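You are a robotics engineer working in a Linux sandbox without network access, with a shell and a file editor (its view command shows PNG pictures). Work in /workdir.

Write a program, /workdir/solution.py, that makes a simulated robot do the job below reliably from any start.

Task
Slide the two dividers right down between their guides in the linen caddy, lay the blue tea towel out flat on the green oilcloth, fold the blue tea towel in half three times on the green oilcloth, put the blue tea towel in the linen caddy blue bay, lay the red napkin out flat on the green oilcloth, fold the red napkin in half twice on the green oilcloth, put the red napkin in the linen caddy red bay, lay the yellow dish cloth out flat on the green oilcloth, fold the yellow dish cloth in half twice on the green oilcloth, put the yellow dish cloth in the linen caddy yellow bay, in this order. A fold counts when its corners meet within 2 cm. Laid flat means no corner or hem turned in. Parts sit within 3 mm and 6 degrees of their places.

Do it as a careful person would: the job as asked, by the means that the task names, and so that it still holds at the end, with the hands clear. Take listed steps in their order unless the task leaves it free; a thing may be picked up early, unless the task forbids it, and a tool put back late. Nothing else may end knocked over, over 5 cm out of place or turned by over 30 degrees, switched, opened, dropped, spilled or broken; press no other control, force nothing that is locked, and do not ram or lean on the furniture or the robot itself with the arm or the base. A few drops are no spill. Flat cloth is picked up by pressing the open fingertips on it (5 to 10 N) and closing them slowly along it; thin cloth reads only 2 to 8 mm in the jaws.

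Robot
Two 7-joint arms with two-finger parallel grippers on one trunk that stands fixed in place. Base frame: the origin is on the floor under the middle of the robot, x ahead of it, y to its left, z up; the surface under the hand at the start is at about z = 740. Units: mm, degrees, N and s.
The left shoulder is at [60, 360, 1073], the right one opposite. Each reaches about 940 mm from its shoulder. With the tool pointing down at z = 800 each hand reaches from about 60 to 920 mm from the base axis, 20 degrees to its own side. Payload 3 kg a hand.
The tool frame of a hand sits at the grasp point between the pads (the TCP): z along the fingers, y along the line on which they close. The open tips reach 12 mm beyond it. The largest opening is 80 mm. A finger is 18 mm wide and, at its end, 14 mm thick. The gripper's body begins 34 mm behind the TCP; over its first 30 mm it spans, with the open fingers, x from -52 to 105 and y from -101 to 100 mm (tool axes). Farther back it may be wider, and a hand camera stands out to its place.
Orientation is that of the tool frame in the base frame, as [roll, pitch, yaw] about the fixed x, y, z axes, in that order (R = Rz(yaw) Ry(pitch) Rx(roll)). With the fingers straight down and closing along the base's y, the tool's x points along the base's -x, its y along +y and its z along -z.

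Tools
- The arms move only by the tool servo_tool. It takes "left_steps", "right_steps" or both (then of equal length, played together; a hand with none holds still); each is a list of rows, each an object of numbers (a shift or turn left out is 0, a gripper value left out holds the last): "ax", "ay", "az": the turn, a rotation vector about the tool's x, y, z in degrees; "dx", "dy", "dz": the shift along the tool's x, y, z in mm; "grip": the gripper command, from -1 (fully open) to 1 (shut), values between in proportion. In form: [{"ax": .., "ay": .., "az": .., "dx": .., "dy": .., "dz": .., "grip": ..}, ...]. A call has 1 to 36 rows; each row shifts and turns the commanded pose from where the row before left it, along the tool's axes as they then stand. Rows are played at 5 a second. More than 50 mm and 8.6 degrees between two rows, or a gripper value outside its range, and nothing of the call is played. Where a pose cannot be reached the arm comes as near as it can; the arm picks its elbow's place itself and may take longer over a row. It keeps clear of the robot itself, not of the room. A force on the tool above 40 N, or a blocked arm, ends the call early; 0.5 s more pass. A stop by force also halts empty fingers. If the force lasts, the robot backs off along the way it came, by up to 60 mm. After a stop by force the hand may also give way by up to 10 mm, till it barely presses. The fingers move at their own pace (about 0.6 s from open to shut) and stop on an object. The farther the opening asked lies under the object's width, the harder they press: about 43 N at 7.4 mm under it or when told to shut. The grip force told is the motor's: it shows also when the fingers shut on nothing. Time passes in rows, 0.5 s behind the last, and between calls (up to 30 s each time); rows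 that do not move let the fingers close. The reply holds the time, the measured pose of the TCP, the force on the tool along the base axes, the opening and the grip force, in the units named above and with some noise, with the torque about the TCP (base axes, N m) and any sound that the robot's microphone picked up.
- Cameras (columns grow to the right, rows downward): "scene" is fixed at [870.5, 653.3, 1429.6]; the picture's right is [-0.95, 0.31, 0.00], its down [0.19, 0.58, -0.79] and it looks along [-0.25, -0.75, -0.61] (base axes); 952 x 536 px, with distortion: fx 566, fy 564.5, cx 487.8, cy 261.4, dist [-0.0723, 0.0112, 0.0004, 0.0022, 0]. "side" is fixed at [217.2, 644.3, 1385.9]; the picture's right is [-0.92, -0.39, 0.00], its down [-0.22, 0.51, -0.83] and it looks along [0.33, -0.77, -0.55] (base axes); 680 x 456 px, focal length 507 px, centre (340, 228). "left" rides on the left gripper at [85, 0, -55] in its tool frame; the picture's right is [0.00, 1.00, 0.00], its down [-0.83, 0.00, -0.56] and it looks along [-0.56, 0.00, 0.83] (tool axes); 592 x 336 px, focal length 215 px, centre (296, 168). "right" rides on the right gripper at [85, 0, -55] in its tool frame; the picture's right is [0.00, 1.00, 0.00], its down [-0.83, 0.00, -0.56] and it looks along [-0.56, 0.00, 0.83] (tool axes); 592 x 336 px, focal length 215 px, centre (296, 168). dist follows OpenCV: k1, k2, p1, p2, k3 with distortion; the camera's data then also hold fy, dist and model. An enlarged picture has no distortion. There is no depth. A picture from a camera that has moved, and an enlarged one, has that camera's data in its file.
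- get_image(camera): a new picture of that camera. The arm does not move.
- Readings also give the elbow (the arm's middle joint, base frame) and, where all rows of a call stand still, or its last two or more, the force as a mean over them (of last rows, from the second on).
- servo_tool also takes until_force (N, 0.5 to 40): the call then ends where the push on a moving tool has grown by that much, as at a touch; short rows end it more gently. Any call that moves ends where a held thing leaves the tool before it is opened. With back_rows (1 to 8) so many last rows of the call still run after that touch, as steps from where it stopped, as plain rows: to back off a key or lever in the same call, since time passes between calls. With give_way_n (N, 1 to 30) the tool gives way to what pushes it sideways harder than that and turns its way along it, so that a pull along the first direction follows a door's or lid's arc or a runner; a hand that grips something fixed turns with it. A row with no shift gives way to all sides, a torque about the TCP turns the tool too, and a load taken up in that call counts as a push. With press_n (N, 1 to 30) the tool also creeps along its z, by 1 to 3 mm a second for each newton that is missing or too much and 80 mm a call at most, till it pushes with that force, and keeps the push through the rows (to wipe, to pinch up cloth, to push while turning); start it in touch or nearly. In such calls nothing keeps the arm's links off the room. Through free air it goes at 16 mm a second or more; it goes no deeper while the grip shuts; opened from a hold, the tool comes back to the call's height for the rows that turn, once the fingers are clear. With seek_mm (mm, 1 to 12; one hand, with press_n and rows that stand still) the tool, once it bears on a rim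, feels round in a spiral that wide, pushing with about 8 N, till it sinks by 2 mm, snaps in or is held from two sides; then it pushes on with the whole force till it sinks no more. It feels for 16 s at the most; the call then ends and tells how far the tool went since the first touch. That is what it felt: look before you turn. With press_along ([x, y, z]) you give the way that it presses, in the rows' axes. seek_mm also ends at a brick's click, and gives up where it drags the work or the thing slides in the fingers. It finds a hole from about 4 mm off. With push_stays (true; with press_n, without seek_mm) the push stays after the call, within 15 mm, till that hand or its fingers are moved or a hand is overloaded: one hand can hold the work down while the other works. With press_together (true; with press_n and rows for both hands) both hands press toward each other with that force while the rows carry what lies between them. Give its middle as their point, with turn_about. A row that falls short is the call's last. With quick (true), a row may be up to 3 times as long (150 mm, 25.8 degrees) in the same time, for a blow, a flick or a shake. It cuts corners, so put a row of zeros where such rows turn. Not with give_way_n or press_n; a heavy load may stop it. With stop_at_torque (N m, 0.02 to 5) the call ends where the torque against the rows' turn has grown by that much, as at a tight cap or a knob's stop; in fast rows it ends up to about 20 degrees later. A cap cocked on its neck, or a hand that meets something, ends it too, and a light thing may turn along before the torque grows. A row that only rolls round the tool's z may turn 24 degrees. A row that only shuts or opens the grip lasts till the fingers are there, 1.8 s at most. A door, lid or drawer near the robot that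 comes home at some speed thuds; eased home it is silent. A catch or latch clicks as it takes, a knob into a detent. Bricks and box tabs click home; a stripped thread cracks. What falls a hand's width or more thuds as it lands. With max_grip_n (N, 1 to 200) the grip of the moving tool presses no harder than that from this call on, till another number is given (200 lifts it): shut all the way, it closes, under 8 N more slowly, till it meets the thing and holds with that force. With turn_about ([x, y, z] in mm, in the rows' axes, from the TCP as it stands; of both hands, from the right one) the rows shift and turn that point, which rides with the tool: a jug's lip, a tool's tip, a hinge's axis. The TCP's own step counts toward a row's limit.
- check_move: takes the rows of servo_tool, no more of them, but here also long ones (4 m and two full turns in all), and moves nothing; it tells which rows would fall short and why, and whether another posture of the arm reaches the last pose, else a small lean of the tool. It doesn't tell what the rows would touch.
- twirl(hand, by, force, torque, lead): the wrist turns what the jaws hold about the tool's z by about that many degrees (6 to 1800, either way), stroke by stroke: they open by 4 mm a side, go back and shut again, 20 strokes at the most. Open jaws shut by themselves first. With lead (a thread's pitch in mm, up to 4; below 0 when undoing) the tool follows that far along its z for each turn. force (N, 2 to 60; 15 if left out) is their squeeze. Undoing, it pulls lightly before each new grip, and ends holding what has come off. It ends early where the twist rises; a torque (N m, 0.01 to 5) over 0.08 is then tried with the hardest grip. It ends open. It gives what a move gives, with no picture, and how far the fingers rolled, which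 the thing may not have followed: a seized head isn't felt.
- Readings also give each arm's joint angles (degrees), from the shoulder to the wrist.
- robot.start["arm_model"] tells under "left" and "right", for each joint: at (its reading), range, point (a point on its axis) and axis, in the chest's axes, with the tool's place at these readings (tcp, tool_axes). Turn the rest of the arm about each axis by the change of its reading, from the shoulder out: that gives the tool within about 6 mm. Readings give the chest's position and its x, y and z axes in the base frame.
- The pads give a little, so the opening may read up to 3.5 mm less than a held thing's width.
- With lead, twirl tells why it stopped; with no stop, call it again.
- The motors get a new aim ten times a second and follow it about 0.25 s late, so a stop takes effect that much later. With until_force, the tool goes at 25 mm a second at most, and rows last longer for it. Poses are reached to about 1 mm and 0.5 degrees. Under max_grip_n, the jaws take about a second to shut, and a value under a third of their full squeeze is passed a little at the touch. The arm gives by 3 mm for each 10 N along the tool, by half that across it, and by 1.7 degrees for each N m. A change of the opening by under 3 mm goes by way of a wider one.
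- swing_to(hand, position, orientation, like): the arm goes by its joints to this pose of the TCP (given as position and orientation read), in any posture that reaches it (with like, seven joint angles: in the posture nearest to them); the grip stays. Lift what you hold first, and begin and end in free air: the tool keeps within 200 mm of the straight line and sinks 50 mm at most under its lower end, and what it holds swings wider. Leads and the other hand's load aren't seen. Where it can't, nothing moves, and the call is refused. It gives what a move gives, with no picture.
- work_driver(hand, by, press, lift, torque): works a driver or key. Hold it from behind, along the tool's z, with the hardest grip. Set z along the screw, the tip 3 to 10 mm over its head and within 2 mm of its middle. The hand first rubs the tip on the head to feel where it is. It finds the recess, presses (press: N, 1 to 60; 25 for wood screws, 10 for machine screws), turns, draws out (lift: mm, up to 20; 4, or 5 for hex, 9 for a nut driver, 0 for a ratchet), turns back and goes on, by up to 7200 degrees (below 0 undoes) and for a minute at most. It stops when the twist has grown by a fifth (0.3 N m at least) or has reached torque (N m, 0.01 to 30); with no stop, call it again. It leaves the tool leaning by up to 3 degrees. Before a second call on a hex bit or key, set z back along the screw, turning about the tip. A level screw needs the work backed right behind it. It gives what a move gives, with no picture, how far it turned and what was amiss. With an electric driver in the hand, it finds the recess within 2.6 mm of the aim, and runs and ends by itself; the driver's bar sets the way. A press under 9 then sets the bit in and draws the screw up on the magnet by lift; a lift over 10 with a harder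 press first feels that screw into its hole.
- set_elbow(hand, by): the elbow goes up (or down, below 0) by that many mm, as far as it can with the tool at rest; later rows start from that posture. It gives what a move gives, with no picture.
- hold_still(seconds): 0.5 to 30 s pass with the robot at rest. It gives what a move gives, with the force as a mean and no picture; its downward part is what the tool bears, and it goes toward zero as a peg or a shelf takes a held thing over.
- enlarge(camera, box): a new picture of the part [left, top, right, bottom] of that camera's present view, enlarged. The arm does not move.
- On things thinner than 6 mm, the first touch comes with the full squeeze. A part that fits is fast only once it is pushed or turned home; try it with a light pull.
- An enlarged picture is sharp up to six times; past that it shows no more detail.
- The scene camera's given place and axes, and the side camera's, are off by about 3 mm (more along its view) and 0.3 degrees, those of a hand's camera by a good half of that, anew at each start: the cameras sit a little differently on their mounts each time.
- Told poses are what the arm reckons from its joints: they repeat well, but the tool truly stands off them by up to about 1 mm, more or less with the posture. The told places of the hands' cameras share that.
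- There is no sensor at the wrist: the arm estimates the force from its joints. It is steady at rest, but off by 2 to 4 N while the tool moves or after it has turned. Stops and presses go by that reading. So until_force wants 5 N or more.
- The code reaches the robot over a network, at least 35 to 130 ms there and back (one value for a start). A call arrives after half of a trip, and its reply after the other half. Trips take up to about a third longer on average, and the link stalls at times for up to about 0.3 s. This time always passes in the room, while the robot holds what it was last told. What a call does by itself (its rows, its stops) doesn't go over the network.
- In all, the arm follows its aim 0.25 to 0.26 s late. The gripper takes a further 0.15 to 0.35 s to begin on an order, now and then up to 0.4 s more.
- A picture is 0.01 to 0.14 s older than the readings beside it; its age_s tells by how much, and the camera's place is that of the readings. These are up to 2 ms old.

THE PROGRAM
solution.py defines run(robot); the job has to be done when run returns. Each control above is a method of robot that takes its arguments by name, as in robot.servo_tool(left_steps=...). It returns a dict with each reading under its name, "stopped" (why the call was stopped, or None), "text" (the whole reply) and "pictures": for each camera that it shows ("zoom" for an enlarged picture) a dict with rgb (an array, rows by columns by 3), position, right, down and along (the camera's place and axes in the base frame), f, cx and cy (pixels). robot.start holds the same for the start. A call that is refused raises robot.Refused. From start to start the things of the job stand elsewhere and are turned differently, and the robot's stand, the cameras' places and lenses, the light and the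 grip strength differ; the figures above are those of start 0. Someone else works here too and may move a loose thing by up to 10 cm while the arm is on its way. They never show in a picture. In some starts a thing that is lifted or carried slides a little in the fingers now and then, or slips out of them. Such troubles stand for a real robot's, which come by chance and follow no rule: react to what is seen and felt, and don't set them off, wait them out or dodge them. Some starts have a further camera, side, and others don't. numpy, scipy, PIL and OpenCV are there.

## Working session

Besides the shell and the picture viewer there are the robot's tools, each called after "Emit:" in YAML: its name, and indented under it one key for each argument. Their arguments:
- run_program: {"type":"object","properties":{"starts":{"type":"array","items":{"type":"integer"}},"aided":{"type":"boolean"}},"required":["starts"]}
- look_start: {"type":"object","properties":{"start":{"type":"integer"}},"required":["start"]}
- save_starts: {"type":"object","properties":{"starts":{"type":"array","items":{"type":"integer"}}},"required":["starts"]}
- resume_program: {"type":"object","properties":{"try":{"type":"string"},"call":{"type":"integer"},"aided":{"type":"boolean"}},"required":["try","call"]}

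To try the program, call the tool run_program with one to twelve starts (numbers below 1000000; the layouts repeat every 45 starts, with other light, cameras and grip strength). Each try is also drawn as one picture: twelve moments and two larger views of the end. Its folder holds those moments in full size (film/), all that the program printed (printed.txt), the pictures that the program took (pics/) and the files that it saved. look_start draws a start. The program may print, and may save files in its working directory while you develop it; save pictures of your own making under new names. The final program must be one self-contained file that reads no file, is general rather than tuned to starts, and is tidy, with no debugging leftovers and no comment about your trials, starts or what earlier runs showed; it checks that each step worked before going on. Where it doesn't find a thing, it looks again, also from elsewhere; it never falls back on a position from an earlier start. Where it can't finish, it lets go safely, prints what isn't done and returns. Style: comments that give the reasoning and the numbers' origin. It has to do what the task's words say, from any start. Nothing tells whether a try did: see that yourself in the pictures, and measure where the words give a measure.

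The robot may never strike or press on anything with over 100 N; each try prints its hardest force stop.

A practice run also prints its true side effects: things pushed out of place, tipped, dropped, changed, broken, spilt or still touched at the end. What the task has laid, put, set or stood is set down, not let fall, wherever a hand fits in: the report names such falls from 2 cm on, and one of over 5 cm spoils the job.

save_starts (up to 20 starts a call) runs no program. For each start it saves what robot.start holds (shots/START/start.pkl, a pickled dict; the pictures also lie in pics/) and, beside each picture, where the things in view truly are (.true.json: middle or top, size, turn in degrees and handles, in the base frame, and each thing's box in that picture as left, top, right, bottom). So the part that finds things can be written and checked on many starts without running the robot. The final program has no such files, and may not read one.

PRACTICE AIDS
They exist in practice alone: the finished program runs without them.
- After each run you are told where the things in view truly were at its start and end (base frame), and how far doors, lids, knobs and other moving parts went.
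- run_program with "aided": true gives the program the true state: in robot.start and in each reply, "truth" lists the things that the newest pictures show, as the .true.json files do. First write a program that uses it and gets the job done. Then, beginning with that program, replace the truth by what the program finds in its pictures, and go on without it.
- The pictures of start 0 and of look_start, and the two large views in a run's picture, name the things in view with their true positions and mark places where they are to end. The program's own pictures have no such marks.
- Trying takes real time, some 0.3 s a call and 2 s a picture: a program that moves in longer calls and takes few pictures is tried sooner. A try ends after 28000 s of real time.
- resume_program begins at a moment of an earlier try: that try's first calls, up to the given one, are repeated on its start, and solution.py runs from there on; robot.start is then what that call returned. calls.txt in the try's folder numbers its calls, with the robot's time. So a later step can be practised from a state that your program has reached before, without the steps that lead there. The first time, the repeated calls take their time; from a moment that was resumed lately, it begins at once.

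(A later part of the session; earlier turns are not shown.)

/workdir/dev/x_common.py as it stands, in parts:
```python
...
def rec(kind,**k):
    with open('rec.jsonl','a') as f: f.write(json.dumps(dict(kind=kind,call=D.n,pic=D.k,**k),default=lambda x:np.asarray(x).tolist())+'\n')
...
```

```bash
cd /workdir; cat src/30_vision.py src/40_shape.py dev/dbg.py
```

```text
# ---------------------------------------------------------------------------------------------
# Pictures, and plans of the table made from them
# ---------------------------------------------------------------------------------------------

BLACK = np.float32([24, 22, 28])            # the cameras' raised black level, taken off before ratios


class Picture:
    """One picture with its camera; maps between pixels and the base frame."""

    def __init__(self, data, on_hand=True):
        self.rgb = data.get("rgb")
        self.position = np.asarray(data["position"], float)
        self.axes = np.array([data["right"], data["down"], data["along"]], float)
        self.focal = vec(data["f"], data.get("fy", data["f"]))
        self.centre = vec(data["cx"], data["cy"])
        self.distortion = data.get("dist")
        self.on_hand = on_hand

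    def slopes(self, points):
        local = (np.asarray(points) - self.position) @ self.axes.T
        return local[..., :2] / np.maximum(local[..., 2:], 1e-3)

    def pixels(self, points):
        slopes = self.slopes(points)
        if self.distortion is not None:
            k1, k2, p1, p2, k3 = self.distortion
            x, y = np.moveaxis(np.clip(slopes, -1.5, 1.5), -1, 0)
            r = x * x + y * y
            gain = 1 + r * (k1 + r * (k2 + r * k3))
            slopes = np.stack([x * gain + 2 * p1 * x * y + p2 * (r + 2 * x * x),
                               y * gain + 2 * p2 * x * y + p1 * (r + 2 * y * y)], -1)
        return slopes * self.focal + self.centre

    def sample(self, points):
        """The colours at a 2-D array of points, and which of them are in view."""
        spots = np.clip(self.pixels(points) - 0.5, -1e4, 1e4).astype(np.float32)
        height, width = self.rgb.shape[:2]
        seen = (spots >= 1).all(-1) & (spots <= (width - 2, height - 2)).all(-1)
        if self.on_hand:
            # The open fingers stand in the lower part of a hand's picture, on both sides.
            across, below = np.moveaxis(self.slopes(points), -1, 0)
            seen &= (below < 0.25) | (np.abs(across) < 0.33)
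        colours = cv2.remap(self.rgb.astype(np.float32), spots, None, cv2.INTER_LINEAR,
                            borderMode=cv2.BORDER_REPLICATE)
        return colours, seen


def hand_camera(pose):
    """The camera of a hand at this pose, by its given seat, without a picture."""
    right, down, along = pose.R.apply([[0, 1, 0], [-0.829, 0, -0.559], [-0.559, 0, 0.829]])
    return Picture(dict(position=pose.p + pose.R.apply(CAMERA_SEAT), right=right, down=down,
                        along=along, f=215.0, cx=296.0, cy=168.0))


def viewpoint(xy, height, yaw=0.0, pitch=23.0):
    """The pose that puts a hand's camera so high over a place. At a pitch of 23 degrees the
    picture's part that is free of the fingers reaches equally far ahead and behind."""
    turn = downward(yaw, pitch)
    return Pose(at(xy, TABLE + height) - turn.apply(CAMERA_SEAT), turn)


class Grid:
    """A raster over the table: rows run along x, columns along y."""

    def __init__(self, centre, half, cell=1.0):
        self.cell = cell
        self.origin = np.asarray(centre[:2], float) - half
        self.shape = tuple(int(round(2 * h / cell)) + 1 for h in half)
        self.xy = self.origin + cell * np.moveaxis(np.indices(self.shape), 0, -1)

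    def points(self, z):
        return np.dstack([self.xy, np.full(self.shape, float(z))])

    def corners(self, z):
        return self.points(z)[[0, 0, -1, -1], [0, -1, -1, 0]]

    def cells(self, xy):
        return (np.asarray(xy) - self.origin) / self.cell

    def read(self, raster, xy):
        index = np.moveaxis(self.cells(xy), -1, 0)
        return ndimage.map_coordinates(raster, index.reshape(2, -1), order=1, mode="nearest",
                                       output=float).reshape(index.shape[1:])

    def outline(self, mask):
        """The longest outer contour of a mask, anticlockwise seen from above."""
        contours, _ = cv2.findContours(mask.astype(np.uint8), cv2.RETR_EXTERNAL, cv2.CHAIN_APPROX_NONE)
        ring = self.origin + self.cell * max(contours, key=cv2.contourArea)[:, 0, ::-1]
        return ring if cv2.contourArea(ring.astype(np.float32), True) > 0 else ring[::-1]


def tint(colours):
    """log(red / green) and log(blue / green): these hold under shadow and exposure."""
    logs = np.log(np.maximum(colours - BLACK, 4.0))
    return logs[..., [0, 2]] - logs[..., 1:2]


def disc(radius):
    return cv2.getStructuringElement(cv2.MORPH_ELLIPSE, (2 * radius + 1, 2 * radius + 1))


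def opened(mask, radius):
    return cv2.morphologyEx(mask.astype(np.uint8), cv2.MORPH_OPEN, disc(radius)) > 0


def closed(mask, radius):
    return cv2.morphologyEx(mask.astype(np.uint8), cv2.MORPH_CLOSE, disc(radius)) > 0


def grown(mask, radius):
    return cv2.dilate(mask.astype(np.uint8), disc(radius)) > 0


def largest(mask):
    """The largest connected part of a mask, with its holes filled."""
    labels, count = ndimage.label(mask)
    if count == 0:
        return mask
    return ndimage.binary_fill_holes(labels == 1 + np.argmax(np.bincount(labels.ravel())[1:]))

# ---------------------------------------------------------------------------------------------
# What the outline of a cloth tells
# ---------------------------------------------------------------------------------------------

# ways: the directions of its two edges, away from it; runs: how far each stays straight;
# blunt: how far the outline stays behind the point where those edges would meet.
Vertex = namedtuple("Vertex", "xy angle ways runs blunt")


def evenly(ring):
    """A closed outline, lightly smoothed, with a point at every millimetre."""
    ring = ndimage.gaussian_filter1d(ring, 1.2, axis=0, mode="wrap")
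    ring = np.vstack([ring, ring[:1]])
    way = np.r_[0, np.cumsum(np.linalg.norm(np.diff(ring, axis=0), axis=1))]
    steps = np.arange(0, way[-1], 1.0)
    return np.stack([np.interp(steps, way, ring[:, 0]), np.interp(steps, way, ring[:, 1])], -1)


def line_through(points):
    """The middle of the points and their direction, from the first toward the last."""
    middle = points.mean(0)
    way = np.linalg.svd(points - middle, full_matrices=False)[2][0]
    return middle, way * np.sign(way @ (points[-1] - points[0]) + 1e-9)


def straight_run(points):
    """How many of the points keep close to their chord; a hem waves by 2 to 3 mm."""
    for count in range(16, len(points), 4):
        chord = unit(points[count] - points[0])
        if np.abs((points[:count] - points[0]) @ left_of(chord)).max() > 2.5 + 0.012 * count:
            return count - 4
    return len(points)


def vertices_of(ring):
    """The convex corners of an anticlockwise outline."""
    ahead, behind = np.roll(ring, -16, 0) - ring, ring - np.roll(ring, 16, 0)
    turn = wrap(np.degrees(np.arctan2(*ahead.T[::-1]) - np.arctan2(*behind.T[::-1])))
    found = []
    for index in np.flatnonzero((turn > 28) & (turn == ndimage.maximum_filter1d(turn, 33, mode="wrap"))):
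        lines, runs = [], []
        for sense in (1, -1):
            points = ring[(index + sense * np.arange(6, min(520, len(ring) // 2))) % len(ring)]
            run = straight_run(points)
            lines.append(line_through(points[:int(np.clip(run - 6, 12, 70))]))
            runs.append(run + 3)
        (p, u), (q, v) = lines
        angle = math.degrees(math.acos(np.clip(u @ v, -1, 1)))
        meet = p + u * ((q - p) @ left_of(v)) / (u @ left_of(v)) if 25 < angle < 165 else ring[index]
        blunt = np.linalg.norm(ring[np.arange(index - 12, index + 13) % len(ring)] - meet, axis=1).min()
        found.append(Vertex(meet if blunt < 6 else ring[index], angle, (u, v), runs, blunt))
    return found


def inward(vertex):
    """The bisector, into the cloth; the first edge runs anticlockwise, with the cloth on its left."""
    return toward(heading(vertex.ways[0]) + vertex.angle / 2)


def squareness(vertex):
    """From 0 to 1: how much this looks like one of the cloth's own corners, lying free."""
    return float(np.clip(1.6 - abs(vertex.angle - 90) / 9, 0, 1) * np.clip(2.0 - vertex.blunt / 4, 0, 1)
                 * np.clip((min(vertex.runs) - 12) / 36, 0, 1))



import os, re, time, json
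np.set_printoptions(precision=1,suppress=True,linewidth=200)
class D:
    truth=None; t0=time.time(); k=0; t=0; n=0; log=None; seed=0
    start=int((re.findall(r'start(\d+)',os.getcwd()) or [0])[-1])
def say(*a):
    if D.log is None: D.log=open('log.txt','w',buffering=1)
    print(f'[{D.n} t={D.t:.0f} r={time.time()-D.t0:.0f}]',*a,file=D.log)
def dbg_call(arms,tool,reply):
    D.n+=1; D.t=reply.get('time_s',D.t)
    if 'truth' in reply: D.truth=reply['truth']
    s=reply.get('stopped')
    if s and 'as much as' not in s: say('STOP',tool,s[:110],*[reply.get(h+k) for h in HANDS for k in ('_position','_joint angles')])
    if tool=='servo_tool':
        for k,v in reply.items():
            if 'short' in k or 'sound' in k or 'heard' in k: say('NOTE',k,str(v)[:160])
def thing(name):
    t=[t for t in D.truth or [] if t['name']==name]; return t[0] if t else None
def own(name):
    t=thing(name); return None if t is None else np.array(t['own_corners'])
def tell(name):
    t=thing(name)
    return '' if t is None else f"own {[[int(x) for x in c] for c in t['own_corners']]} open {t['lies_open']} top {t['top_z']}".replace(', ',',')
def snap(tag,rgb):
    D.k+=1; cv2.imwrite(f'v{D.k:03d}_{tag}.jpg',np.ascontiguousarray(rgb[:,:,::-1]),[cv2.IMWRITE_JPEG_QUALITY,88])
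```

```bash
cd /workdir; cat dev/x_common.py
```

```text
import pickle, traceback
B,RD,Y='blue tea towel','red napkin','yellow dish cloth'
SIZE={B:(418,298),RD:(300,300),Y:(258,258)}
Hold=namedtuple('Hold','xy across slack')     # where the edge is, direction into the cloth, how far the closing direction may differ
def rec(kind,**k):
    with open('rec.jsonl','a') as f: f.write(json.dumps(dict(kind=kind,call=D.n,pic=D.k,**k),default=lambda x:np.asarray(x).tolist())+'\n')
class Bench:
    def __init__(s,robot):
        s.a=Arms(robot); D.truth=robot.start.get('truth')
        if not D.truth or 'left_position' not in robot.start or not thing('linen caddy'): s.a.rest(0.5); s.a.call('get_image',camera='scene')
        s.O=(vec(*thing('linen caddy')['centre'])+vec(-83,355,0))[:2]
        s.O=vec(wrap(471-s.O[0],0,50),wrap(-140-s.O[1],0,50))+s.O
        s.ready={h:viewpoint(s.O+vec(0,SIDE[h]*190),450) for h in HANDS}
        s.park={h:viewpoint(s.O+vec(-30,SIDE[h]*(380 if h=='left' else 320)),480) for h in HANDS}
        s.rng=np.random.default_rng(D.start+D.seed); s.opt={}; s.stuck=0
    def pick(s,key,*values):
        s.opt[key]=values[s.rng.integers(len(values))]; return s.opt[key]
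    def zoom(s,h,points,tag=None):
        u=hand_camera(s.a.pose(h)).pixels(points); lo=np.clip(u.min(0),0,(590,334)); hi=np.clip(u.max(0),2,(592,336))
        d=s.a.call('enlarge',camera=h,box=[int(x) for x in (*lo,*hi)])['pictures']['zoom']
        if tag: snap(tag,d['rgb'])
        p=Picture(d); p.data=d; return p
    def shot(s,cam,tag): snap(tag,s.a.call('get_image',camera=cam)['pictures'][cam]['rgb'])
    def home(s):
        now=s.a.poses()
        if any(dist(now[h].p,s.ready[h].p)>5 or s.a.gap(h)<75 for h in HANDS):
            if any(now[h].p[2]<820 for h in HANDS): s.a.move({h:Pose(at(p.p,max(p.p[2],850)),p.R) for h,p in now.items()},speed=500)
            s.a.move(s.ready,gap=80,speed=600)
        for h in HANDS: s.a.raise_elbow(h)
    def look(s,name,wide=False):
        if wide: s.a.move({'left':viewpoint(s.O+vec(20 if name==Y else -60,330),450,0,18)},gap=80); g=Grid(s.O+vec(40,260),(260,250))
        else: s.home(); g=Grid(s.O,(230,280))
        masks=[]; plans=[]; others=[]; oil=(np.abs(g.xy-s.O)<(197,232)).all(-1)
        for h in HANDS[:1] if wide else HANDS:
            p=s.zoom(h,g.corners(741)); c,seen=p.sample(g.points(750 if wide else 742)); plans.append(c.clip(0,255).astype(np.uint8)); c=cv2.GaussianBlur(c,(0,0),0.8); t=tint(c)
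            k=oil&seen&(t[...,0]<-0.08)&(t[...,1]<-0.05); t-=np.median(t[k],0); a,b=t[...,0],t[...,1]
            ms={B:(b>0.18)&(a<0.36)&(g.xy[...,0]>s.O[0]-212)&(g.xy[...,1]>s.O[1]-250),RD:(a>np.where(oil,0.45,0.7))&(b>-0.05)&(g.xy[...,1]>s.O[1]-250),
                Y:(a>0.2)&(a<0.62)&(b<np.where(oil,0.05,-0.15))&(g.xy[...,1]>s.O[1]-240)}
            masks.append(largest(closed(opened(ms[name]&seen,1),2)))
            if not others: others=[opened(ms[n]&seen&~masks[0],3) for n in ms if n!=name]
        m=largest(masks[0]&masks[-1]); s.g,s.m,s.plans=g,m,plans
        s.free=ndimage.distance_transform_edt(~(others[0]|others[1]|(g.xy[...,1]<s.O[1]-252)|(g.xy[...,0]<s.O[0]-222)))
        s.ring=evenly(g.outline(m)); s.vs=vertices_of(s.ring); L,W=SIZE[name]; s.share=m.sum()/L/W
        say('look',D.k+1,f'share {s.share:.2f}',tell(name))
    def draw(s,name,holds=(),text=''):
        g=s.g; im=s.plans[0].copy(); px=lambda q:tuple(int(x) for x in g.cells(q[:2])[::-1])
        cv2.polylines(im,[np.int32([px(q) for q in s.ring])],True,(255,255,0),1)
        for v in s.vs: cv2.putText(im,f'{v.angle:.0f}',px(v.xy-inward(v)*16+vec(5,-10)),0,0.5,(255,255,255) if squareness(v)<0.5 else (0,255,0),1+(squareness(v)>0.5))
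        for i,c in enumerate(own(name)): cv2.circle(im,px(c),4,(0,255,255) if c[2]<747 else (255,128,0),-1)
        for h,p in holds:
            d=left_of(toward(p.yaw)); cv2.line(im,px(p.spot[:2]-d*20),px(p.spot[:2]+d*20),(255,0,255) if h=='left' else (255,0,0),3)
        cv2.putText(im,f'{s.share:.2f} {text}',(130,22),0,0.8,(255,255,255),2); snap('look',im)
        pickle.dump(dict(plans=[cv2.imencode('.jpg',p,[1,95])[1] for p in s.plans],ring=s.ring,origin=g.origin,truth=thing(name),O=s.O,name=name),open(f'look{D.k:03d}.pkl','wb'))
    def ok(s,h,pose):
        rim=pose.p+pose.R.apply(HAND_RIM)
        return reaches(h,pose) and not ((rim[:,1]<s.O[1]-246)&(rim[:,2]<798)).any() and rim[:,2].min()>755
    def grasps(s,h,hold,inset=16):
        out=[]; az=heading(hold.xy-SHOULDER[h][:2]); c=hold.xy+hold.across*inset
        for off in (0,20,-20,40,-40,60,-60):
            if abs(off)>hold.slack: continue
            d=toward(heading(hold.across)+off)
            if s.g.read(s.free,c+np.outer((-28,0,28),d)).min()<14: continue
            for q in (90,-90):
                yaw=wrap(heading(d)+q,az-SIDE[h]*20)
                for pitch in (0,10,-10,20):
                    st=Stance(at(c,TABLE+TIP+2),yaw,pitch); p=st.pose; r=roll_of(h,p)
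                    if -135<r<105 and s.ok(h,p) and reaches(h,shifted(p,UP*90)):
                        out.append((abs(off)/25+abs(r+30)/90+abs(pitch)/12,st,d)); break
        return sorted(out,key=lambda o:o[0])
    def shut(s,st,ways,gap,press):
        """closes slowly with the inner finger standing still"""
        hands=list(st); s.a.grip(hands,[gap,gap],press_n=press); p=s.a.poses(hands); z0=[p[h].p[2] for h in hands]
        gaps=[gap-x for x in (3.5,7,10.5,14,18,22,27,33)]+[0,0]
        s.a.play({h:[shifted(p[h],at(ways[h]*(gap-g)/2,0)) for g in gaps] for h in hands},gaps,press_n=press)
        say('pinch',[f"{h[0]} z{z-752:.1f}>{s.a.pose(h).p[2]-752:.1f} F{s.a.state[h+'_ft_force'][2]:.0f} g{s.a.gap(h)}" for h,z in zip(hands,z0)])
    def pinch(s,st,ways,gap=44,press=7):
        s.a.move(poses_of({h:x.moved(UP*90) for h,x in st.items()}),gap=gap,speed=600)
        s.a.move(poses_of({h:x.moved(UP*6) for h,x in st.items()}),speed=250)
        s.shut(st,ways,gap,press); first=[s.a.gap(h) for h in st]
        miss={h:x.moved(at(ways[h]*8,0)) for h,x in st.items() if s.a.gap(h)<0.9}
        if miss:
            s.a.move({h:shifted(s.a.pose(h),UP*25) for h in miss},poses_of({h:x.moved(UP*25) for h,x in miss.items()}),speed=120,gap=gap+10)
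            s.a.move(poses_of({h:x.moved(UP*6) for h,x in miss.items()}),speed=150); s.shut(miss,ways,gap+10,press+2)
        rec('pinch',first=first,last=[s.a.gap(h) for h in st])
        if min(s.a.gap(h) for h in st)<0.9: raise Trouble('MISS')
        return {h:x._replace(spot=s.a.pose(h).p) for h,x in st.items()}
    def stances(s,curve,seconds): s.a.sweep(lambda t:poses_of(curve(t)),seconds)
    def go(s,a,b,seconds): s.stances(lambda t:{h:a[h].blend(b[h],t) for h in a},seconds)
    def stash_blue(s):
        c=vec(*thing(B)['centre']); s.a.move({'left':s.park['left']}); s.pinch({'right':Stance(at(c,756),0,0)},{'right':vec(0,0)},80)
        s.a.move({'right':Pose(at(c,1100),downward(0))},{'right':Pose(at(s.O+vec(-90,-350),1100),downward(0))},{'right':Pose(at(s.O+vec(-90,-350),840),downward(0))}); s.a.grip(['right'],[80]); s.home()
    # ---- choosing
    def pairs(s,name):
        L,W=SIZE[name]; out=[]; vs=s.vs; diag=s.pick('diag',0,1)
        def corner(v,slack=60): return Hold(v.xy,inward(v),slack)
        def on_hem(v,k,along):
            n=left_of(v.ways[k])*(1,-1)[k]; q=v.xy+v.ways[k]*along
            return Hold(s.ring[np.linalg.norm(s.ring-q,axis=1).argmin()],n,20)
        for u,v in itertools.permutations(vs,2):
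            d=dist(u.xy,v.xy)
            if d<150: continue
            l=unit(v.xy-u.xy); su,sv=squareness(u),squareness(v); al=u.ways[0]@l>0.95 and v.ways[1]@-l>0.95
            side=min((L,W),key=lambda x:abs(x-d))
            if al and min(su,sv)>0.3 and abs(d-side)<0.07*side:
                out.append((10+2*su*sv+d/100,'A',corner(u,45) if diag else on_hem(u,0,13),corner(v,45) if diag else on_hem(v,1,13),side))
            elif al and min(su,sv)>0.3: out.append((5+2*su*sv+d/200,'A2',corner(u),corner(v),None))
            elif u.xy[1]>v.xy[1]: out.append((1.5*(su+sv)+d/200+(180-u.angle)/200+(180-v.angle)/200-(2.5 if min(su,sv)>0.3 and d>1.15*L and L==W else 0),'D',corner(u),corner(v),None))
        for u in vs:
            if squareness(u)>0.4:
                for k in (0,1):
                    if u.runs[k]>165: out.append((2.5+2*squareness(u)+u.runs[k]/130,'C',corner(u),on_hem(u,k,u.runs[k]-20),None))
                    for v in vs:
                        if v is not u and squareness(v)>0.2 and dist(u.xy,v.xy)>1.15*W and u.runs[k]>85 and L==W: out.append((3.2+squareness(u)+squareness(v),'X',on_hem(u,k,75),corner(v),None))
        return sorted([(o[0]+s.rng.normal(0,0.25+0.7*s.stuck),*o[1:]) for o in out],key=lambda o:-o[0])
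    def hang(s,st,width,x,z,twist):
        out={}
        for h in HANDS:
            p=vec(x,s.O[1]-8+SIDE[h]*width/2,z); yaw=SIDE[h]*np.clip(SIDE[h]*(st[h].yaw+twist),-138,-25 if width>215 else -65)
            out[h]=Stance(p,yaw,12 if h=='right' and p[1]<s.O[1]-140 else 0)
        return out
    def plan(s,name):
        best=None
        for value,kind,a,b,side in s.pairs(name)[:20]:
            if best and value<best[0]: break
            for l,r in ((a,b),(b,a)):
                turn=wrap(90-heading(l.xy-r.xy))
                if abs(turn)>120: continue
                for c1,s1,d1 in s.grasps('left',l)[:5]:
                    for c2,s2,d2 in s.grasps('right',r)[:5]:
                        v=value-0.25*(c1+c2+abs(turn)/45)
                        if best and v<best[0]: continue
                        st={'left':s1,'right':s2}; p=poses_of(st); sh={'left':s1.moved(at(d1*22,0)),'right':s2.moved(at(d2*22,0))}
                        if min(room_between(p),room_between(poses_of(sh)))<10 or not all(s.ok(h,x.pose) for h,x in sh.items()): continue
                        if min(room_between({h:between(s.ready[h],shifted(p[h],UP*90),t) for h in HANDS}) for t in (.4,.6,.8))<8: continue
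                        hg=s.hang(st,dist(sh['left'].spot,sh['right'].spot),s.O[0]-150,1050,turn)
                        if min(room_between(poses_of(s.turned(sh,hg,t))) for t in (.2,.4,.6,.8,1))<10: continue
                        best=(v,kind,st,{'left':d1,'right':d2},turn,side)
        return best
    def turned(s,a,b,t):
        out={h:a[h].blend(b[h],t) for h in HANDS}; la,lb=a['left'].spot-a['right'].spot,b['left'].spot-b['right'].spot
        ang=heading(la)+wrap(heading(lb)-heading(la))*t; w=np.linalg.norm(la)*(1-t)+np.linalg.norm(lb)*t; mid=(out['left'].spot+out['right'].spot)/2
        return {h:out[h]._replace(spot=mid+SIDE[h]*w/2*at(toward(ang),0)) for h in HANDS}
    def spread(s,name,st,ways,turn,side):
        L,W=SIZE[name]; O=s.O; w=dist(st['left'].spot,st['right'].spot)
        body=np.sign(toward(heading(ways['left']+ways['right'])+turn)[0])      # where the cloth lies from the hands, after the turn
        up={h:x.moved(UP*100) for h,x in st.items()}; s.go(st,up,0.8)
        depth=L+W-side-20 if side else float(np.clip(L+W-w,0.8*W,L+30)); top=TABLE+TIP+depth+25
        d=1 if not side else -body if s.pick('natural',0,1,1) else body
        def station(x,z,w):
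            while not all(reaches(h,q.pose) for h,q in s.hang(st,w,x,z,turn).items()) and x>O[0]-100: x-=8
            return s.hang(st,w,x,z,turn)
        x0=O[0]-d*200; hg=station(x0,top,w-4); s.stances(lambda t:s.turned(up,hg,t),2.0)
        most=min(side+10 if side else math.hypot(L,W),415)
        if most>w:
            far={h:x.moved(vec(0,SIDE[h]*(most-w)/2,0)) for h,x in hg.items()}; n=max(2,int((most-w)/16))
            s.a.play({h:[hg[h].blend(far[h],(i+1)/n).pose for i in range(n)] for h in HANDS},until_force=6)
        now=s.a.poses(); w=dist(now['left'].p,now['right'].p)
        say('taut',round(w),[s.a.gap(h) for h in HANDS],tell(name)); s.opt['gaps']=[s.a.gap(h) for h in HANDS]; s.opt['w']=w
        if side: s.a.call('get_image',camera='left'); s.opt['hang']=own(name)-vec(hg['left'].spot[0],O[1],top) if thing(name) else None
        cur={h:hg[h]._replace(spot=now[h].p) for h in HANDS}; w-=7
        if not side: depth=float(np.clip(L+W-w-20,0.75*W,L+30)); top=TABLE+TIP+depth+25
        hg=station(x0,top,w); s.go(cur,hg,0.6)
        mode=s.pick('release',0,1,2,3,4) if side else 0; low=(7,3,7,25,7)[mode]
        end=station(O[0]+d*(depth/2-12 if side else min(150,depth/2+20)),TABLE+TIP+low,w)
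        def curve(t):
            drop=np.interp(t,(0,0.3,1),(0,42/(top-TABLE-TIP-low),1)) if side else 1-(1-t)**1.15
            return {h:Stance(at(hg[h].blend(end[h],t).spot,top+(end[h].spot[2]-top)*drop),end[h].yaw,end[h].pitch) for h in HANDS}
        s.stances(curve,2.6); fw=vec(d,0,0)
        if mode==1: s.a.follow({h:[end[h].moved(fw*g/2).pose for g in (10,20,30,40,50)] for h in HANDS},[10,20,30,40,50])
        else: s.a.grip(HANDS,[44])
        if mode in (2,4):
            a={h:x.moved(UP*-3+fw*0) for h,x in end.items()}; b={h:x.moved(fw*42) for h,x in a.items()}
            if all(reaches(h,x.pose) for h,x in b.items()):
                s.a.move(poses_of(a),poses_of(b),speed=70)
                if mode==4: s.a.grip(HANDS,[44,44],press_n=5)
            else: s.opt['release']=0
        s.opt['d']=d
    def lone(s,name,h,st):
        L,W=SIZE[name]; n=math.hypot(L,W)*0.95; O=s.O; sd=SIDE[h]; yaw=-sd*30+s.rng.uniform(-50,50)
        a=Stance(at(O+vec(90,sd*150),TABLE+n+20),yaw,0); b=Stance(at(O+vec(-110,-sd*165),TABLE+TIP+15),yaw,0)
        up=st._replace(spot=at(st.spot,TABLE+n*0.9))
        def near(x):
            while not reaches(h,x.pose,5): x=x.moved(at(unit(SHOULDER[h]-x.spot),0)*8)
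            return x
        up,a,b=near(up),near(a),near(b)
        s.go({h:st},{h:up},1.6); s.go({h:up},{h:a},1.6); s.go({h:a},{h:b},2.6); s.a.grip([h],[50])
    def single(s,name,hands=HANDS):
        opts=[]
        for v in s.vs:
            for h in hands:
                for c,st,d in s.grasps(h,Hold(v.xy,inward(v),60))[:1]: opts.append((2*squareness(v)+(180-v.angle)/90-0.3*c+s.rng.normal(0,0.2+s.stuck),h,st,d))
        _,h,st,d=max(opts,key=lambda o:o[0]); s.draw(name,[(h,st)],'single')
        s.a.move({OTHER[h]:s.park[OTHER[h]]},speed=600); s.lone(name,h,s.pinch({h:st},{h:d})[h])
    def is_flat(s,name):
        return len([v for v in s.vs if squareness(v)>0.7])==4 and s.share>0.92
    def let_go(s):
        now=s.a.poses(); held=[h for h in HANDS if 0.9<s.a.gap(h)<15 and now[h].p[2]>800]
        s.a.grip(HANDS,[60])
    def fetch(s,name):
        for k in range(4):
            try:
                s.look(name,True); s.single(name,['left']); return
            except Trouble as e: say('TROUBLE',e); s.let_go(); s.home(); s.stuck+=0.5
    def step(s,name):
        """one action from the last look"""
        s.opt={}; before=s.share; kind='single'
        try:
            best=s.plan(name)
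            if best:
                v,kind,st,ways,turn,side=best; s.draw(name,st.items(),kind); say('pair',kind,round(v,1),round(turn))
                s.spread(name,s.pinch(st,ways),ways,turn,side)
            else: s.single(name)
        except Trouble as e:
            say('TROUBLE',e); s.let_go(); kind+='!'
        s.look(name); s.stuck=0 if s.share>before+0.04 or s.share>0.9 else min(2,s.stuck+0.5)
        rec('step',name=name,action=kind,before=before,after=s.share,flat=s.is_flat(name),truth=thing(name),O=s.O,**s.opt)
    def flatten(s,name,rounds=14):
        s.stuck=0; s.look(name)
        for it in range(rounds):
            if s.is_flat(name): say('FLAT',it,'call',D.n); rec('flat',name=name,rounds=it); return True
            s.step(name)
        rec('flat',name=name,rounds=99)
        return False
def run(robot):
    try: main(Bench(robot))
    except Exception: say(traceback.format_exc())
```

```bash
cd /workdir; cat dev/x_fold.py dev/x_div.py dev/e10.py dev/bx.sh dev/show.sh
```

```text
def rect_of(s):
    (c,(a,b),ang)=cv2.minAreaRect(s.ring.astype(np.float32)); return vec(*c),[(toward(ang),a),(toward(ang+90),b)]
def closeup(s,tag):
    lo,hi=s.ring.min(0)-15,s.ring.max(0)+15
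    for h in HANDS: s.zoom(h,[[x,y,745] for x in (lo[0],hi[0]) for y in (lo[1],hi[1])],tag)
def errs(name):
    c=own(name); return [round(x) for x in sorted(dist(c[i],c[j]) for i,j in itertools.combinations(range(4),2))]
def midfold(s,name,across,layers,hands):
    """across: rough direction along which the cloth is halved"""
    s.opt={}; c,sides=rect_of(s); (u,L),(v,W)=sorted(sides,key=lambda x:-abs(x[0]@across)); u=u*np.sign(u@across); v=v*np.sign(v[1]); e0=errs(name)
    z=TABLE+TIP+2*layers+6; G=s.pick('G',*((40,50) if layers==1 else (50,65,80))); press=s.pick('press',*((7,) if layers==1 else (7,12,18,25)))
    if len(hands)==2: st={h:Stance(at(c+SIDE[h]*v*(W/2-(22 if W>350 else 14)),z),heading(-SIDE[h]*v),(12 if h=='right' and W>350 else 0)) for h in HANDS}
    else:
        h=hands[0]; az=heading(c-SHOULDER[h][:2]); st={h:Stance(at(c,z),wrap(heading(v),az-SIDE[h]*10,180),0)}
    s.draw(name,st.items(),f'fold{layers}')
    if len(hands)==1: s.a.move({OTHER[h]:s.park[OTHER[h]]},speed=600)
    poses=poses_of(st)
    s.a.move({h:shifted(p,UP*90) for h,p in poses.items()},gap=G,speed=600); s.a.move(poses,speed=250)
    s.a.grip(hands,[G,G],press_n=press); z0=[s.a.pose(h).p[2] for h in hands]
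    n=s.pick('steps',*((5,) if layers==1 else (3,5,9))); s.a.grip(hands,[G-x for x in np.linspace(4,G*0.7,n)]+[0],press_n=press)
    s.opt.update(z0=z0,z1=[s.a.pose(h).p[2] for h in hands],gaps=[s.a.gap(h) for h in hands]); say('fold pinch',s.opt)
    if min(s.opt['gaps'])<0.9: rec('fold',name=name,layers=layers,miss=1,**s.opt); s.a.grip(hands,[G],press_n=4); s.look(name); return None
    H=L/2+22
    def placed(mid,height,angle):
        Rz=Rotation.from_euler('z',angle,degrees=True)
        return {h:Stance(at(mid+Rz.apply(at(x.spot[:2]-c,0))[:2],TABLE+TIP+height),x.yaw+angle,x.pitch) for h,x in st.items()}
    s.stances(lambda t:placed(c,5+(H-5)*t,0),1.6); s.zoom(hands[0],[[c[0]+a,c[1]+b,741] for a in (-120,120) for b in (-120,120)],'up'); s.opt['up']=own(name); s.opt['upgap']=[s.a.gap(h) for h in hands]
    turn=wrap(heading(across)-heading(u)); d=across*s.pick('d',1,-1); run=s.pick('run',60,130); end=s.O+vec(0,-8); b=end+d*(L/4-12); a=b-d*(L/2+run-20)
    s.stances(lambda t:placed(c+(a-c)*t,H,turn*t),1.4); low=3*layers+3; k=run/dist(a,b)
    s.stances(lambda t:placed(a+(b-a)*t,np.interp(t,(0,k,1),(H,H-50,low)),turn),2.4)
    s.a.grip(hands,[40+4*layers])
    s.stances(lambda t:placed(b+d*55*t,low+1,turn),1.0)
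    s.look(name); c2,sides=rect_of(s); e=errs(name); say('after',e); closeup(s,'f')
    rec('fold',name=name,layers=layers,miss=0,before=e0,errs=e,size0=(L,W),size=[x[1] for x in sorted(sides,key=lambda x:-abs(x[0]@across))],fill=s.m.sum()/sides[0][1]/sides[1][1],truth=thing(name),**s.opt)
    return s.m.sum()/sides[0][1]/sides[1][1]>0.85 and abs(s.m.sum()/(L*W/2)-1)<0.2
def dividers_aided(s):
    a=s.a; R='right'; a.move({'left':s.park['left']},gap=80); C=s.O+vec(83,-355); slots=[C+vec(66,0),C+vec(-102,0)]
    def divs():
        a.move({R:Pose(at(s.O+vec(70,-80),1090),downward(10,5))},gap=80,speed=600); s.zoom(R,[at(s.O+vec(x,y),760) for x in (130,420) for y in (-260,140)],'stand')
        ds=sorted([t for t in D.truth if t['name']=='divider' and t['centre'][1]>C[1]+90],key=lambda t:dist(t['centre'][:2],SHOULDER[R][:2])); rec('divs',ds=ds); return ds
    def grasp_pose(t,z=782):
        c=vec(*t['centre'][:2]); yaw=wrap(t['yaw'],100,180)
        for lean in range(0,36,2):
            for sg in (1,-1):
                p=Pose(at(c,z),downward(yaw,0,sg*lean))
                if reaches(R,p,2) and reaches(R,shifted(p,UP*45),2): return p,lean
    def take(t):
        p,lean=grasp_pose(t); up=shifted(p,UP*130)
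        while not reaches(R,up,2): up=shifted(up,vec(-5,0,0))
        a.move({R:up},gap=80,speed=600); c=vec(*t['centre']); d=at(toward(t['yaw']),0); s.zoom(R,[c+d*k*110+UP*z for k in (-1,1) for z in (-23,23)],'div'); rec('near',t=t)
        a.move({R:shifted(p,UP*40)},gap=30); a.move({R:p},speed=80); return p,lean
    for yaw,z in ((0,1050),(90,930),(-80,930)):
        a.move({R:Pose(at(C+vec(-60 if yaw==0 else -18,0),z),downward(yaw))},gap=80,speed=600); s.zoom(R,[at(C+vec(x,y),746) for x in ((-260,260) if yaw==0 else (-125,90)) for y in (-100,100)],'caddy')
    near,far=divs(); pull=0; n=toward(wrap(near['yaw']+90,180,180))
    while not reaches(R,Pose(at(vec(*far['centre'][:2])+n*pull,825),downward(wrap(far['yaw'],100,180))),2): pull+=4
    say('pull',pull)
    if pull:
        p,lean=take(near); g=14+lean*0.5; a.grip([R],[g]); a.move({R:shifted(p,at(n*(pull+6),0))},speed=60); a.move({R:shifted(a.pose(R),UP*50)},gap=30); say('lean',lean)
    for k,slot in enumerate(slots):
        ds=divs(); t=ds[-1]; p,lean=take(t); say('divider',t['centre'],t['yaw'],lean)
        a.grip([R],[0]); say('gap',a.gap(R),a.state['right_ft_force'])
        if k==1 and pull:
            back=pull
            while not reaches(R,shifted(p,at(-n*back,45)),2): back-=3
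            p=shifted(p,at(-n*back,0)); a.move({R:p},speed=60); say('back',back)
        a.move({R:shifted(p,UP*45)},speed=80); say('out',a.state['right_ft_force'])
        off=vec(s.pick('ox',0,1,-1,2,-2),s.pick('oy',0,1,-1,2,-2)); goal=Pose(at(slot+off,782),downward(90)); high=Pose(at(p.p-vec(25,0,0),900),p.R)
        a.move({R:high},{R:shifted(goal,UP*110)},{R:shifted(goal,UP*48)},speed=300)
        stop=a.play({R:[shifted(goal,UP*z) for z in range(44,-5,-4)]},until_force=9); z1=a.pose(R).p[2]; say('down',off,a.pose(R).p,a.state['right_ft_force'],a.state['right_moment'])
        if z1>786:
            r=a.call('servo_tool',right_steps=[{'dz':0.0}]*3,press_n=12,seek_mm=4); say('seek',r['text'][:260].split('time_s')[0],a.pose(R).p)
        z2=a.pose(R).p[2]; a.grip([R],[30]); a.move({R:shifted(a.pose(R),UP*130)}); s.zoom(R,[at(slot+vec(x,y),z) for x in (-40,40) for y in (-100,100) for z in (746,792)],'in')
        t=min([t for t in D.truth if t['name']=='divider'],key=lambda t:dist(t['centre'][:2],slot)); rec('insert',off=off,z1=z1,z2=z2,t=t,slot=slot,caddy=thing('linen caddy'),lean=lean,pull=pull)
    a.move({R:s.park[R]})
def main(s):
    name=[B,RD,Y][D.start%3]; O0=vec(521,-90)
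    s.a.move({h:viewpoint(O0+vec(-10,SIDE[h]*190),500) for h in HANDS},gap=80)
    for h in HANDS: s.shot(h,'survey')
    try: dividers_aided(s)
    except Exception: say(traceback.format_exc()[-300:]); s.let_go()
    s.home()
    if name!=B: s.stash_blue(); s.fetch(name)
    while D.t<800:
        if not s.flatten(name): continue
        for k in range(3):
            s.step(name)
            if not s.is_flat(name): break
        if not s.is_flat(name): continue
        c,sides=rect_of(s)
        if name==B and abs(max(sides,key=lambda x:x[1])[0][1])<0.8: continue
        try:
            for layers,across,hands in [(1,vec(1,0),HANDS),(2,vec(0,1),['right']),(4,vec(0,1),['right'])][:3 if name==B else 2]:
                for attempt in range(3):
                    good=midfold(s,name,across,layers,hands)
                    if good is not None: break
                if not good: break
        except Trouble as e: say('TROUBLE',e); s.let_go()
#!/bin/bash
cd /workdir; cat src/10_head.py dev/dbg.py src/20_arms.py src/30_vision.py src/40_shape.py dev/x_common.py "$@" > solution.py; python3 -m py_compile solution.py; date
#!/bin/bash
cut -c1-${2:-190} runs/$1/log.txt | sed 's/np.float64//g;s/array//g;s/[()]//g;s/ r=[0-9]*//'
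```

```bash
cd /workdir; for k in 0 9 4 3; do echo "== $k"; tail -8 runs/016_start$k/log.txt | cut -c1-250; done; python3 - <<'E'
import json,glob
import numpy as np
for k in (0,3,9,1,4,10,2,5,11):
    print('==',k)
    for l in open(f'runs/016_start{k}/rec.jsonl'):
        r=json.loads(l)
        if r['kind']=='insert': print('ins',r['off'],round(r['z1'],1),round(r['z2'],1),np.round(np.array(r['t']['centre'])-np.r_[r['slot'],0],1),r['t'].get('yaw'),r['lean'],r['pull'],np.round(np.array(r['caddy']['centre'][:2])-r['slot'],1),r['caddy'].get('yaw'))
E
```

```text
== 0
                                            ~~~~~~~~^^^^^^^^^^^^^^^^^^^^^^^^^^^^^^^^^^^^^^^^^^^^^^^^^^^^^^^^^^^^^^^^^^^^^^^^
  File "solution.py", line 260, in move
    self.follow(tracks, gap)
    ~~~~~~~~~~~^^^^^^^^^^^^^
  File "solution.py", line 245, in follow
    raise Trouble("an arm fell short")
<run_path>.Trouble: an arm fell short

== 9
  File "solution.py", line 526, in look
    s.ring=evenly(g.outline(m)); s.vs=vertices_of(s.ring); L,W=SIZE[name]; s.share=m.sum()/L/W
                  ~~~~~~~~~^^^
  File "solution.py", line 385, in outline
    ring = self.origin + self.cell * max(contours, key=cv2.contourArea)[:, 0, ::-1]
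                                     ~~~^^^^^^^^^^^^^^^^^^^^^^^^^^^^^^^
ValueError: max() iterable argument is empty

== 4
                                            ~~~~~~~~^^^^^^^^^^^^^^^^^^^^^^^^^^^^^^^^^^^^^^^^^^^^^^^^^^^^^^^^^^^^^^^^^^^^^^^^
  File "solution.py", line 260, in move
    self.follow(tracks, gap)
    ~~~~~~~~~~~^^^^^^^^^^^^^
  File "solution.py", line 242, in follow
    raise Trouble(stopped)
<run_path>.Trouble: stopped in row 1 (left hand): the arm was blocked (arm near the other arm); the commanded pose is now the measured one

== 3
                                            ~~~~~~~~^^^^^^^^^^^^^^^^^^^^^^^^^^^^^^^^^^^^^^^^^^^^^^^^^^^^^^^^^^^^^^^^^^^^^^^^
  File "solution.py", line 260, in move
    self.follow(tracks, gap)
    ~~~~~~~~~~~^^^^^^^^^^^^^
  File "solution.py", line 242, in follow
    raise Trouble(stopped)
<run_path>.Trouble: stopped in row 1 (left hand): the arm was blocked (arm near the other arm); the commanded pose is now the measured one

== 0
ins [-2.0, 2.0] 819.0 805.4 [ -1.   2. 793.] 89.0 2 60 [-66.   0.] -90.0
ins [-1.0, 1.0] 781.9 781.9 [  0.   1. 769.] 90.0 0 60 [102.   1.] -90.0
== 3
ins [-2.0, 0.0] 810.1 799.3 [ -2.  -1. 788.] 89.0 4 76 [-66.   0.] -90.0
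ins [0.0, 1.0] 782.7 782.7 [  0.   1. 769.] 90.0 0 76 [102.   0.] -90.0
== 9
ins [-1.0, -2.0] 799.9 800.0 [ -1.  -2. 789.] 92.0 0 0 [-64.   5.] -90.0
ins [-2.0, 1.0] 818.6 801.2 [ -1.  -1. 789.] 90.0 0 0 [104.   5.] -90.0
== 1
ins [-1.0, -1.0] 805.7 800.5 [  3.  -4. 789.] 88.0 0 0 [-62.   5.] -90.0
== 4
== 10
ins [2.0, -2.0] 819.3 800.9 [  2.  -7. 789.] 89.0 0 0 [-66.   0.] -90.0
ins [1.0, 1.0] 818.8 782.1 [  0.  -1. 769.] 90.0 0 0 [102.   0.] -90.0
== 2
== 5
ins [2.0, -2.0] 817.5 804.8 [  1.  -1. 793.] 90.0 0 0 [-66.  -2.] -90.0
ins [0.0, -2.0] 782.1 782.1 [  0.  -2. 769.] 90.0 0 0 [102.  -2.] -90.0
== 11
ins [0.0, 0.0] 782.5 782.5 [  1.   0. 769.] 90.0 2 16 [-66.   0.] -90.0
ins [2.0, -1.0] 817.4 781.4 [  0.  -1. 769.] 90.0 0 16 [102.  -1.] -90.0
```

```bash
cd /workdir; python3 - <<'E'
import json,glob
import numpy as np
for k in (0,3,9,1,4,10,2,5,11):
    out=[]
    for l in open(f'runs/016_start{k}/rec.jsonl'):
        r=json.loads(l)
        if r['kind']=='step': out.append(f"{r['action']}{'' if not r['action'].startswith('A') or r['action'].startswith('A2') else '[d%s n%s r%s]'%(r.get('diag'),r.get('natural'),r.get('release'))}{r['after']:.2f}{'F' if r['flat'] else ''}")
        if r['kind']=='fold': out.append(f"\n   <fold{r['layers']} G{r['G']} p{r['press']} n{r['steps']} g{r['gaps']} d{r.get('d')} run{r.get('run')} e{r.get('errs')} sz{np.round(r.get('size',0))} #{r['pic']}>\n  ")
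    print('==',k,' '.join(out))
E
```

```text
== 0 D0.58
== 3 single0.30 D0.65 D0.67 D0.52 D0.64 D0.45 C0.28 D0.55 C0.47 D0.42 D0.44 D0.59 C0.56 C0.50 D0.47 D0.73 D0.53 C0.46 D0.42 D0.51 C0.50 D0.70 D0.44 D0.51
== 9 D0.77 A20.67
== 1 X0.49 A[d1 n1 r4]0.91 A[d0 n1 r1]0.84 A[d0 n1 r2]0.82 A20.83 C0.90 D0.82 A[d0 n1 r1]0.78 C0.44 D0.41 D0.84 C0.91 C0.91 D0.46 D0.44 C0.75 D0.43 D0.45 D0.39 D0.26 single0.19 D0.42 D0.34 D0.35 D0.53 single0.38 D0.62 D0.38 D0.40 D0.32 C0.42 D0.45 D0.41 D0.55 D0.56 C0.84 D0.42 D0.43 D0.31 D0.27 D0.45 D0.30
== 4 D0.44 A20.36 D0.36 C0.36 D0.37 D0.36 C0.35 D!0.34 D0.36 A20.56
== 10 D0.48 C0.83 A[d1 n0 r0]0.72 A[d1 n1 r0]0.75 A[d1 n0 r0]0.77 A[d1 n1 r4]0.78 A[d1 n1 r1]0.72 D0.45 D0.51 D0.74 C0.75 D0.41 D0.50 C0.58 D0.40 D0.61 D0.42 D0.39 D0.51 D0.54 D0.56 D0.70
== 2 D0.37 D0.43 A20.48 D0.38 D0.37 C0.69 D0.52 D0.49 D0.60 C0.46 single0.41 D0.37 D0.42 D0.43 D0.69 C0.90 D0.91 D!0.91 D!0.91 D0.42 D0.39 D0.38 D!0.39 D0.39 D0.44 D0.35 D0.39 D0.42 D0.41 D0.31 D!0.32 D0.30 D0.36 D0.32 D0.41 single0.40 D0.41 D0.44 D0.83 C0.52
== 5 D0.63 C0.42 single0.40 C0.67 A[d1 n1 r3]0.56 D0.68 C0.95 C0.81 C0.81 C0.95 A[d0 n1 r2]0.94 A[d0 n1 r1]0.89 A[d0 n0 r2]0.95 C0.86 A[d0 n1 r0]0.89 A[d0 n0 r4]0.97F A[d1 n0 r1]0.82 A[d0 n0 r4]0.91 A[d0 n1 r4]0.96 A[d0 n1 r2]0.95 A[d0 n1 r3]0.97 A[d1 n1 r1]0.95 A[d0 n0 r2]0.96 C!0.94 A[d1 n1 r0]0.46
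== 11 single0.46 A20.40 D0.44 C0.82 A[d0 n0 r4]0.92 A[d1 n1 r0]0.94 A[d1 n1 r0]0.92 C0.83 A[d1 n1 r3]0.82 A[d1 n1 r3]0.83 A[d0 n1 r2]0.94 A[d0 n1 r4]0.93 A[d0 n1 r4]0.93 A[d0 n0 r3]0.95 A[d0 n1 r2]0.90 A[d0 n1 r2]0.79 C0.81 X0.36 D!0.31 D!0.32 D!0.32 D0.32 D0.46 A[d0 n0 r4]0.60 A[d0 n1 r3]0.87 D0.46 D0.35 D0.39 D0.41 D0.45 D0.40 D0.42 D0.45 D!0.45 D0.68 X0.45 D0.72 C0.75 D!0.75 D!0.74 D!0.74 D!0.75
```

```bash
cd /workdir; cat dev/looks.py dev/mk.py; python3 dev/looks.py 016 200 look 3:1-60; ls runs/016_start3 | head -50; ls runs/016_start3/pics | wc -l; ls runs/016_start3/film
```

```text
#!/usr/bin/env python3
"""looks.py run width tag starts... : one row per start"""
import sys,glob,cv2,numpy as np
run,w,tag=sys.argv[1],int(sys.argv[2]),sys.argv[3]; rows=[]; cols=int(2000//w)
for s in sys.argv[4:]:
    s,_,rng=s.partition(':'); fs=sorted(glob.glob(f'runs/{run}_start{s}/v*_{tag}.jpg'))
    if rng: a,b=map(int,rng.split('-')); fs=[f for f in fs if a<=int(f.split('/v')[-1][:3])<=b]
    ims=[]
    for f in fs:
        im=cv2.imread(f); im=cv2.resize(im,(w,int(im.shape[0]*w/im.shape[1])),interpolation=cv2.INTER_AREA); cv2.putText(im,s+':'+f.split('/v')[-1][:3].lstrip('0'),(2,12),0,0.4,(0,255,255)); ims.append(im)
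    for i in range(0,len(ims),cols):
        r=ims[i:i+cols]; H=max(x.shape[0] for x in r); rows.append(np.hstack([np.pad(x,((0,H-x.shape[0]),(0,0),(0,0))) for x in r]))
W=max(r.shape[1] for r in rows); cv2.imwrite('view/a.png',np.vstack([np.pad(r,((0,0),(0,W-r.shape[1]),(0,0))) for r in rows]))
#!/usr/bin/env python3
"""mk.py out cols scale files... : montage"""
import sys, cv2, numpy as np, os
out, cols, w = sys.argv[1], int(sys.argv[2]), int(sys.argv[3])
ims=[]
for f in sys.argv[4:]:
    im=cv2.imread(f)
    h=int(round(im.shape[0]*w/im.shape[1]))
    im=cv2.resize(im,(w,h),interpolation=cv2.INTER_AREA if w<im.shape[1] else cv2.INTER_CUBIC)
    cv2.putText(im,os.path.basename(f)[:-4],(4,14),0,0.45,(0,255,255),1)
    ims.append(im)
rows=[]
for i in range(0,len(ims),cols):
    r=ims[i:i+cols]; H=max(x.shape[0] for x in r)
    r=[np.pad(x,((0,H-x.shape[0]),(0,0),(0,0))) for x in r]
    r=np.hstack(r); rows.append(np.pad(r,((0,0),(0,cols*w-r.shape[1]),(0,0))))
cv2.imwrite(out,np.vstack(rows))
calls.txt
film
film.png
log.txt
look014.pkl
look015.pkl
look016.pkl
look017.pkl
look018.pkl
look019.pkl
look020.pkl
look021.pkl
look022.pkl
look023.pkl
look024.pkl
look025.pkl
look026.pkl
look027.pkl
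look028.pkl
look029.pkl
look030.pkl
look031.pkl
look032.pkl
look033.pkl
look034.pkl
look035.pkl
look036.pkl
look037.pkl
look038.pkl
pics
printed.txt
rec.jsonl
solution.py
v001_survey.jpg
v002_survey.jpg
v003_caddy.jpg
v004_caddy.jpg
v005_caddy.jpg
v006_stand.jpg
v007_div.jpg
v008_stand.jpg
v009_div.jpg
v010_in.jpg
v011_stand.jpg
v012_div.jpg
v013_in.jpg
v014_look.jpg
v015_look.jpg
v016_look.jpg
v017_look.jpg
138
00_0s.png
01_24s.png
02_60s.png
03_84s.png
04_123s.png
05_158s.png
06_225s.png
07_282s.png
08_388s.png
09_481s.png
10_627s.png
11_668s.png
```

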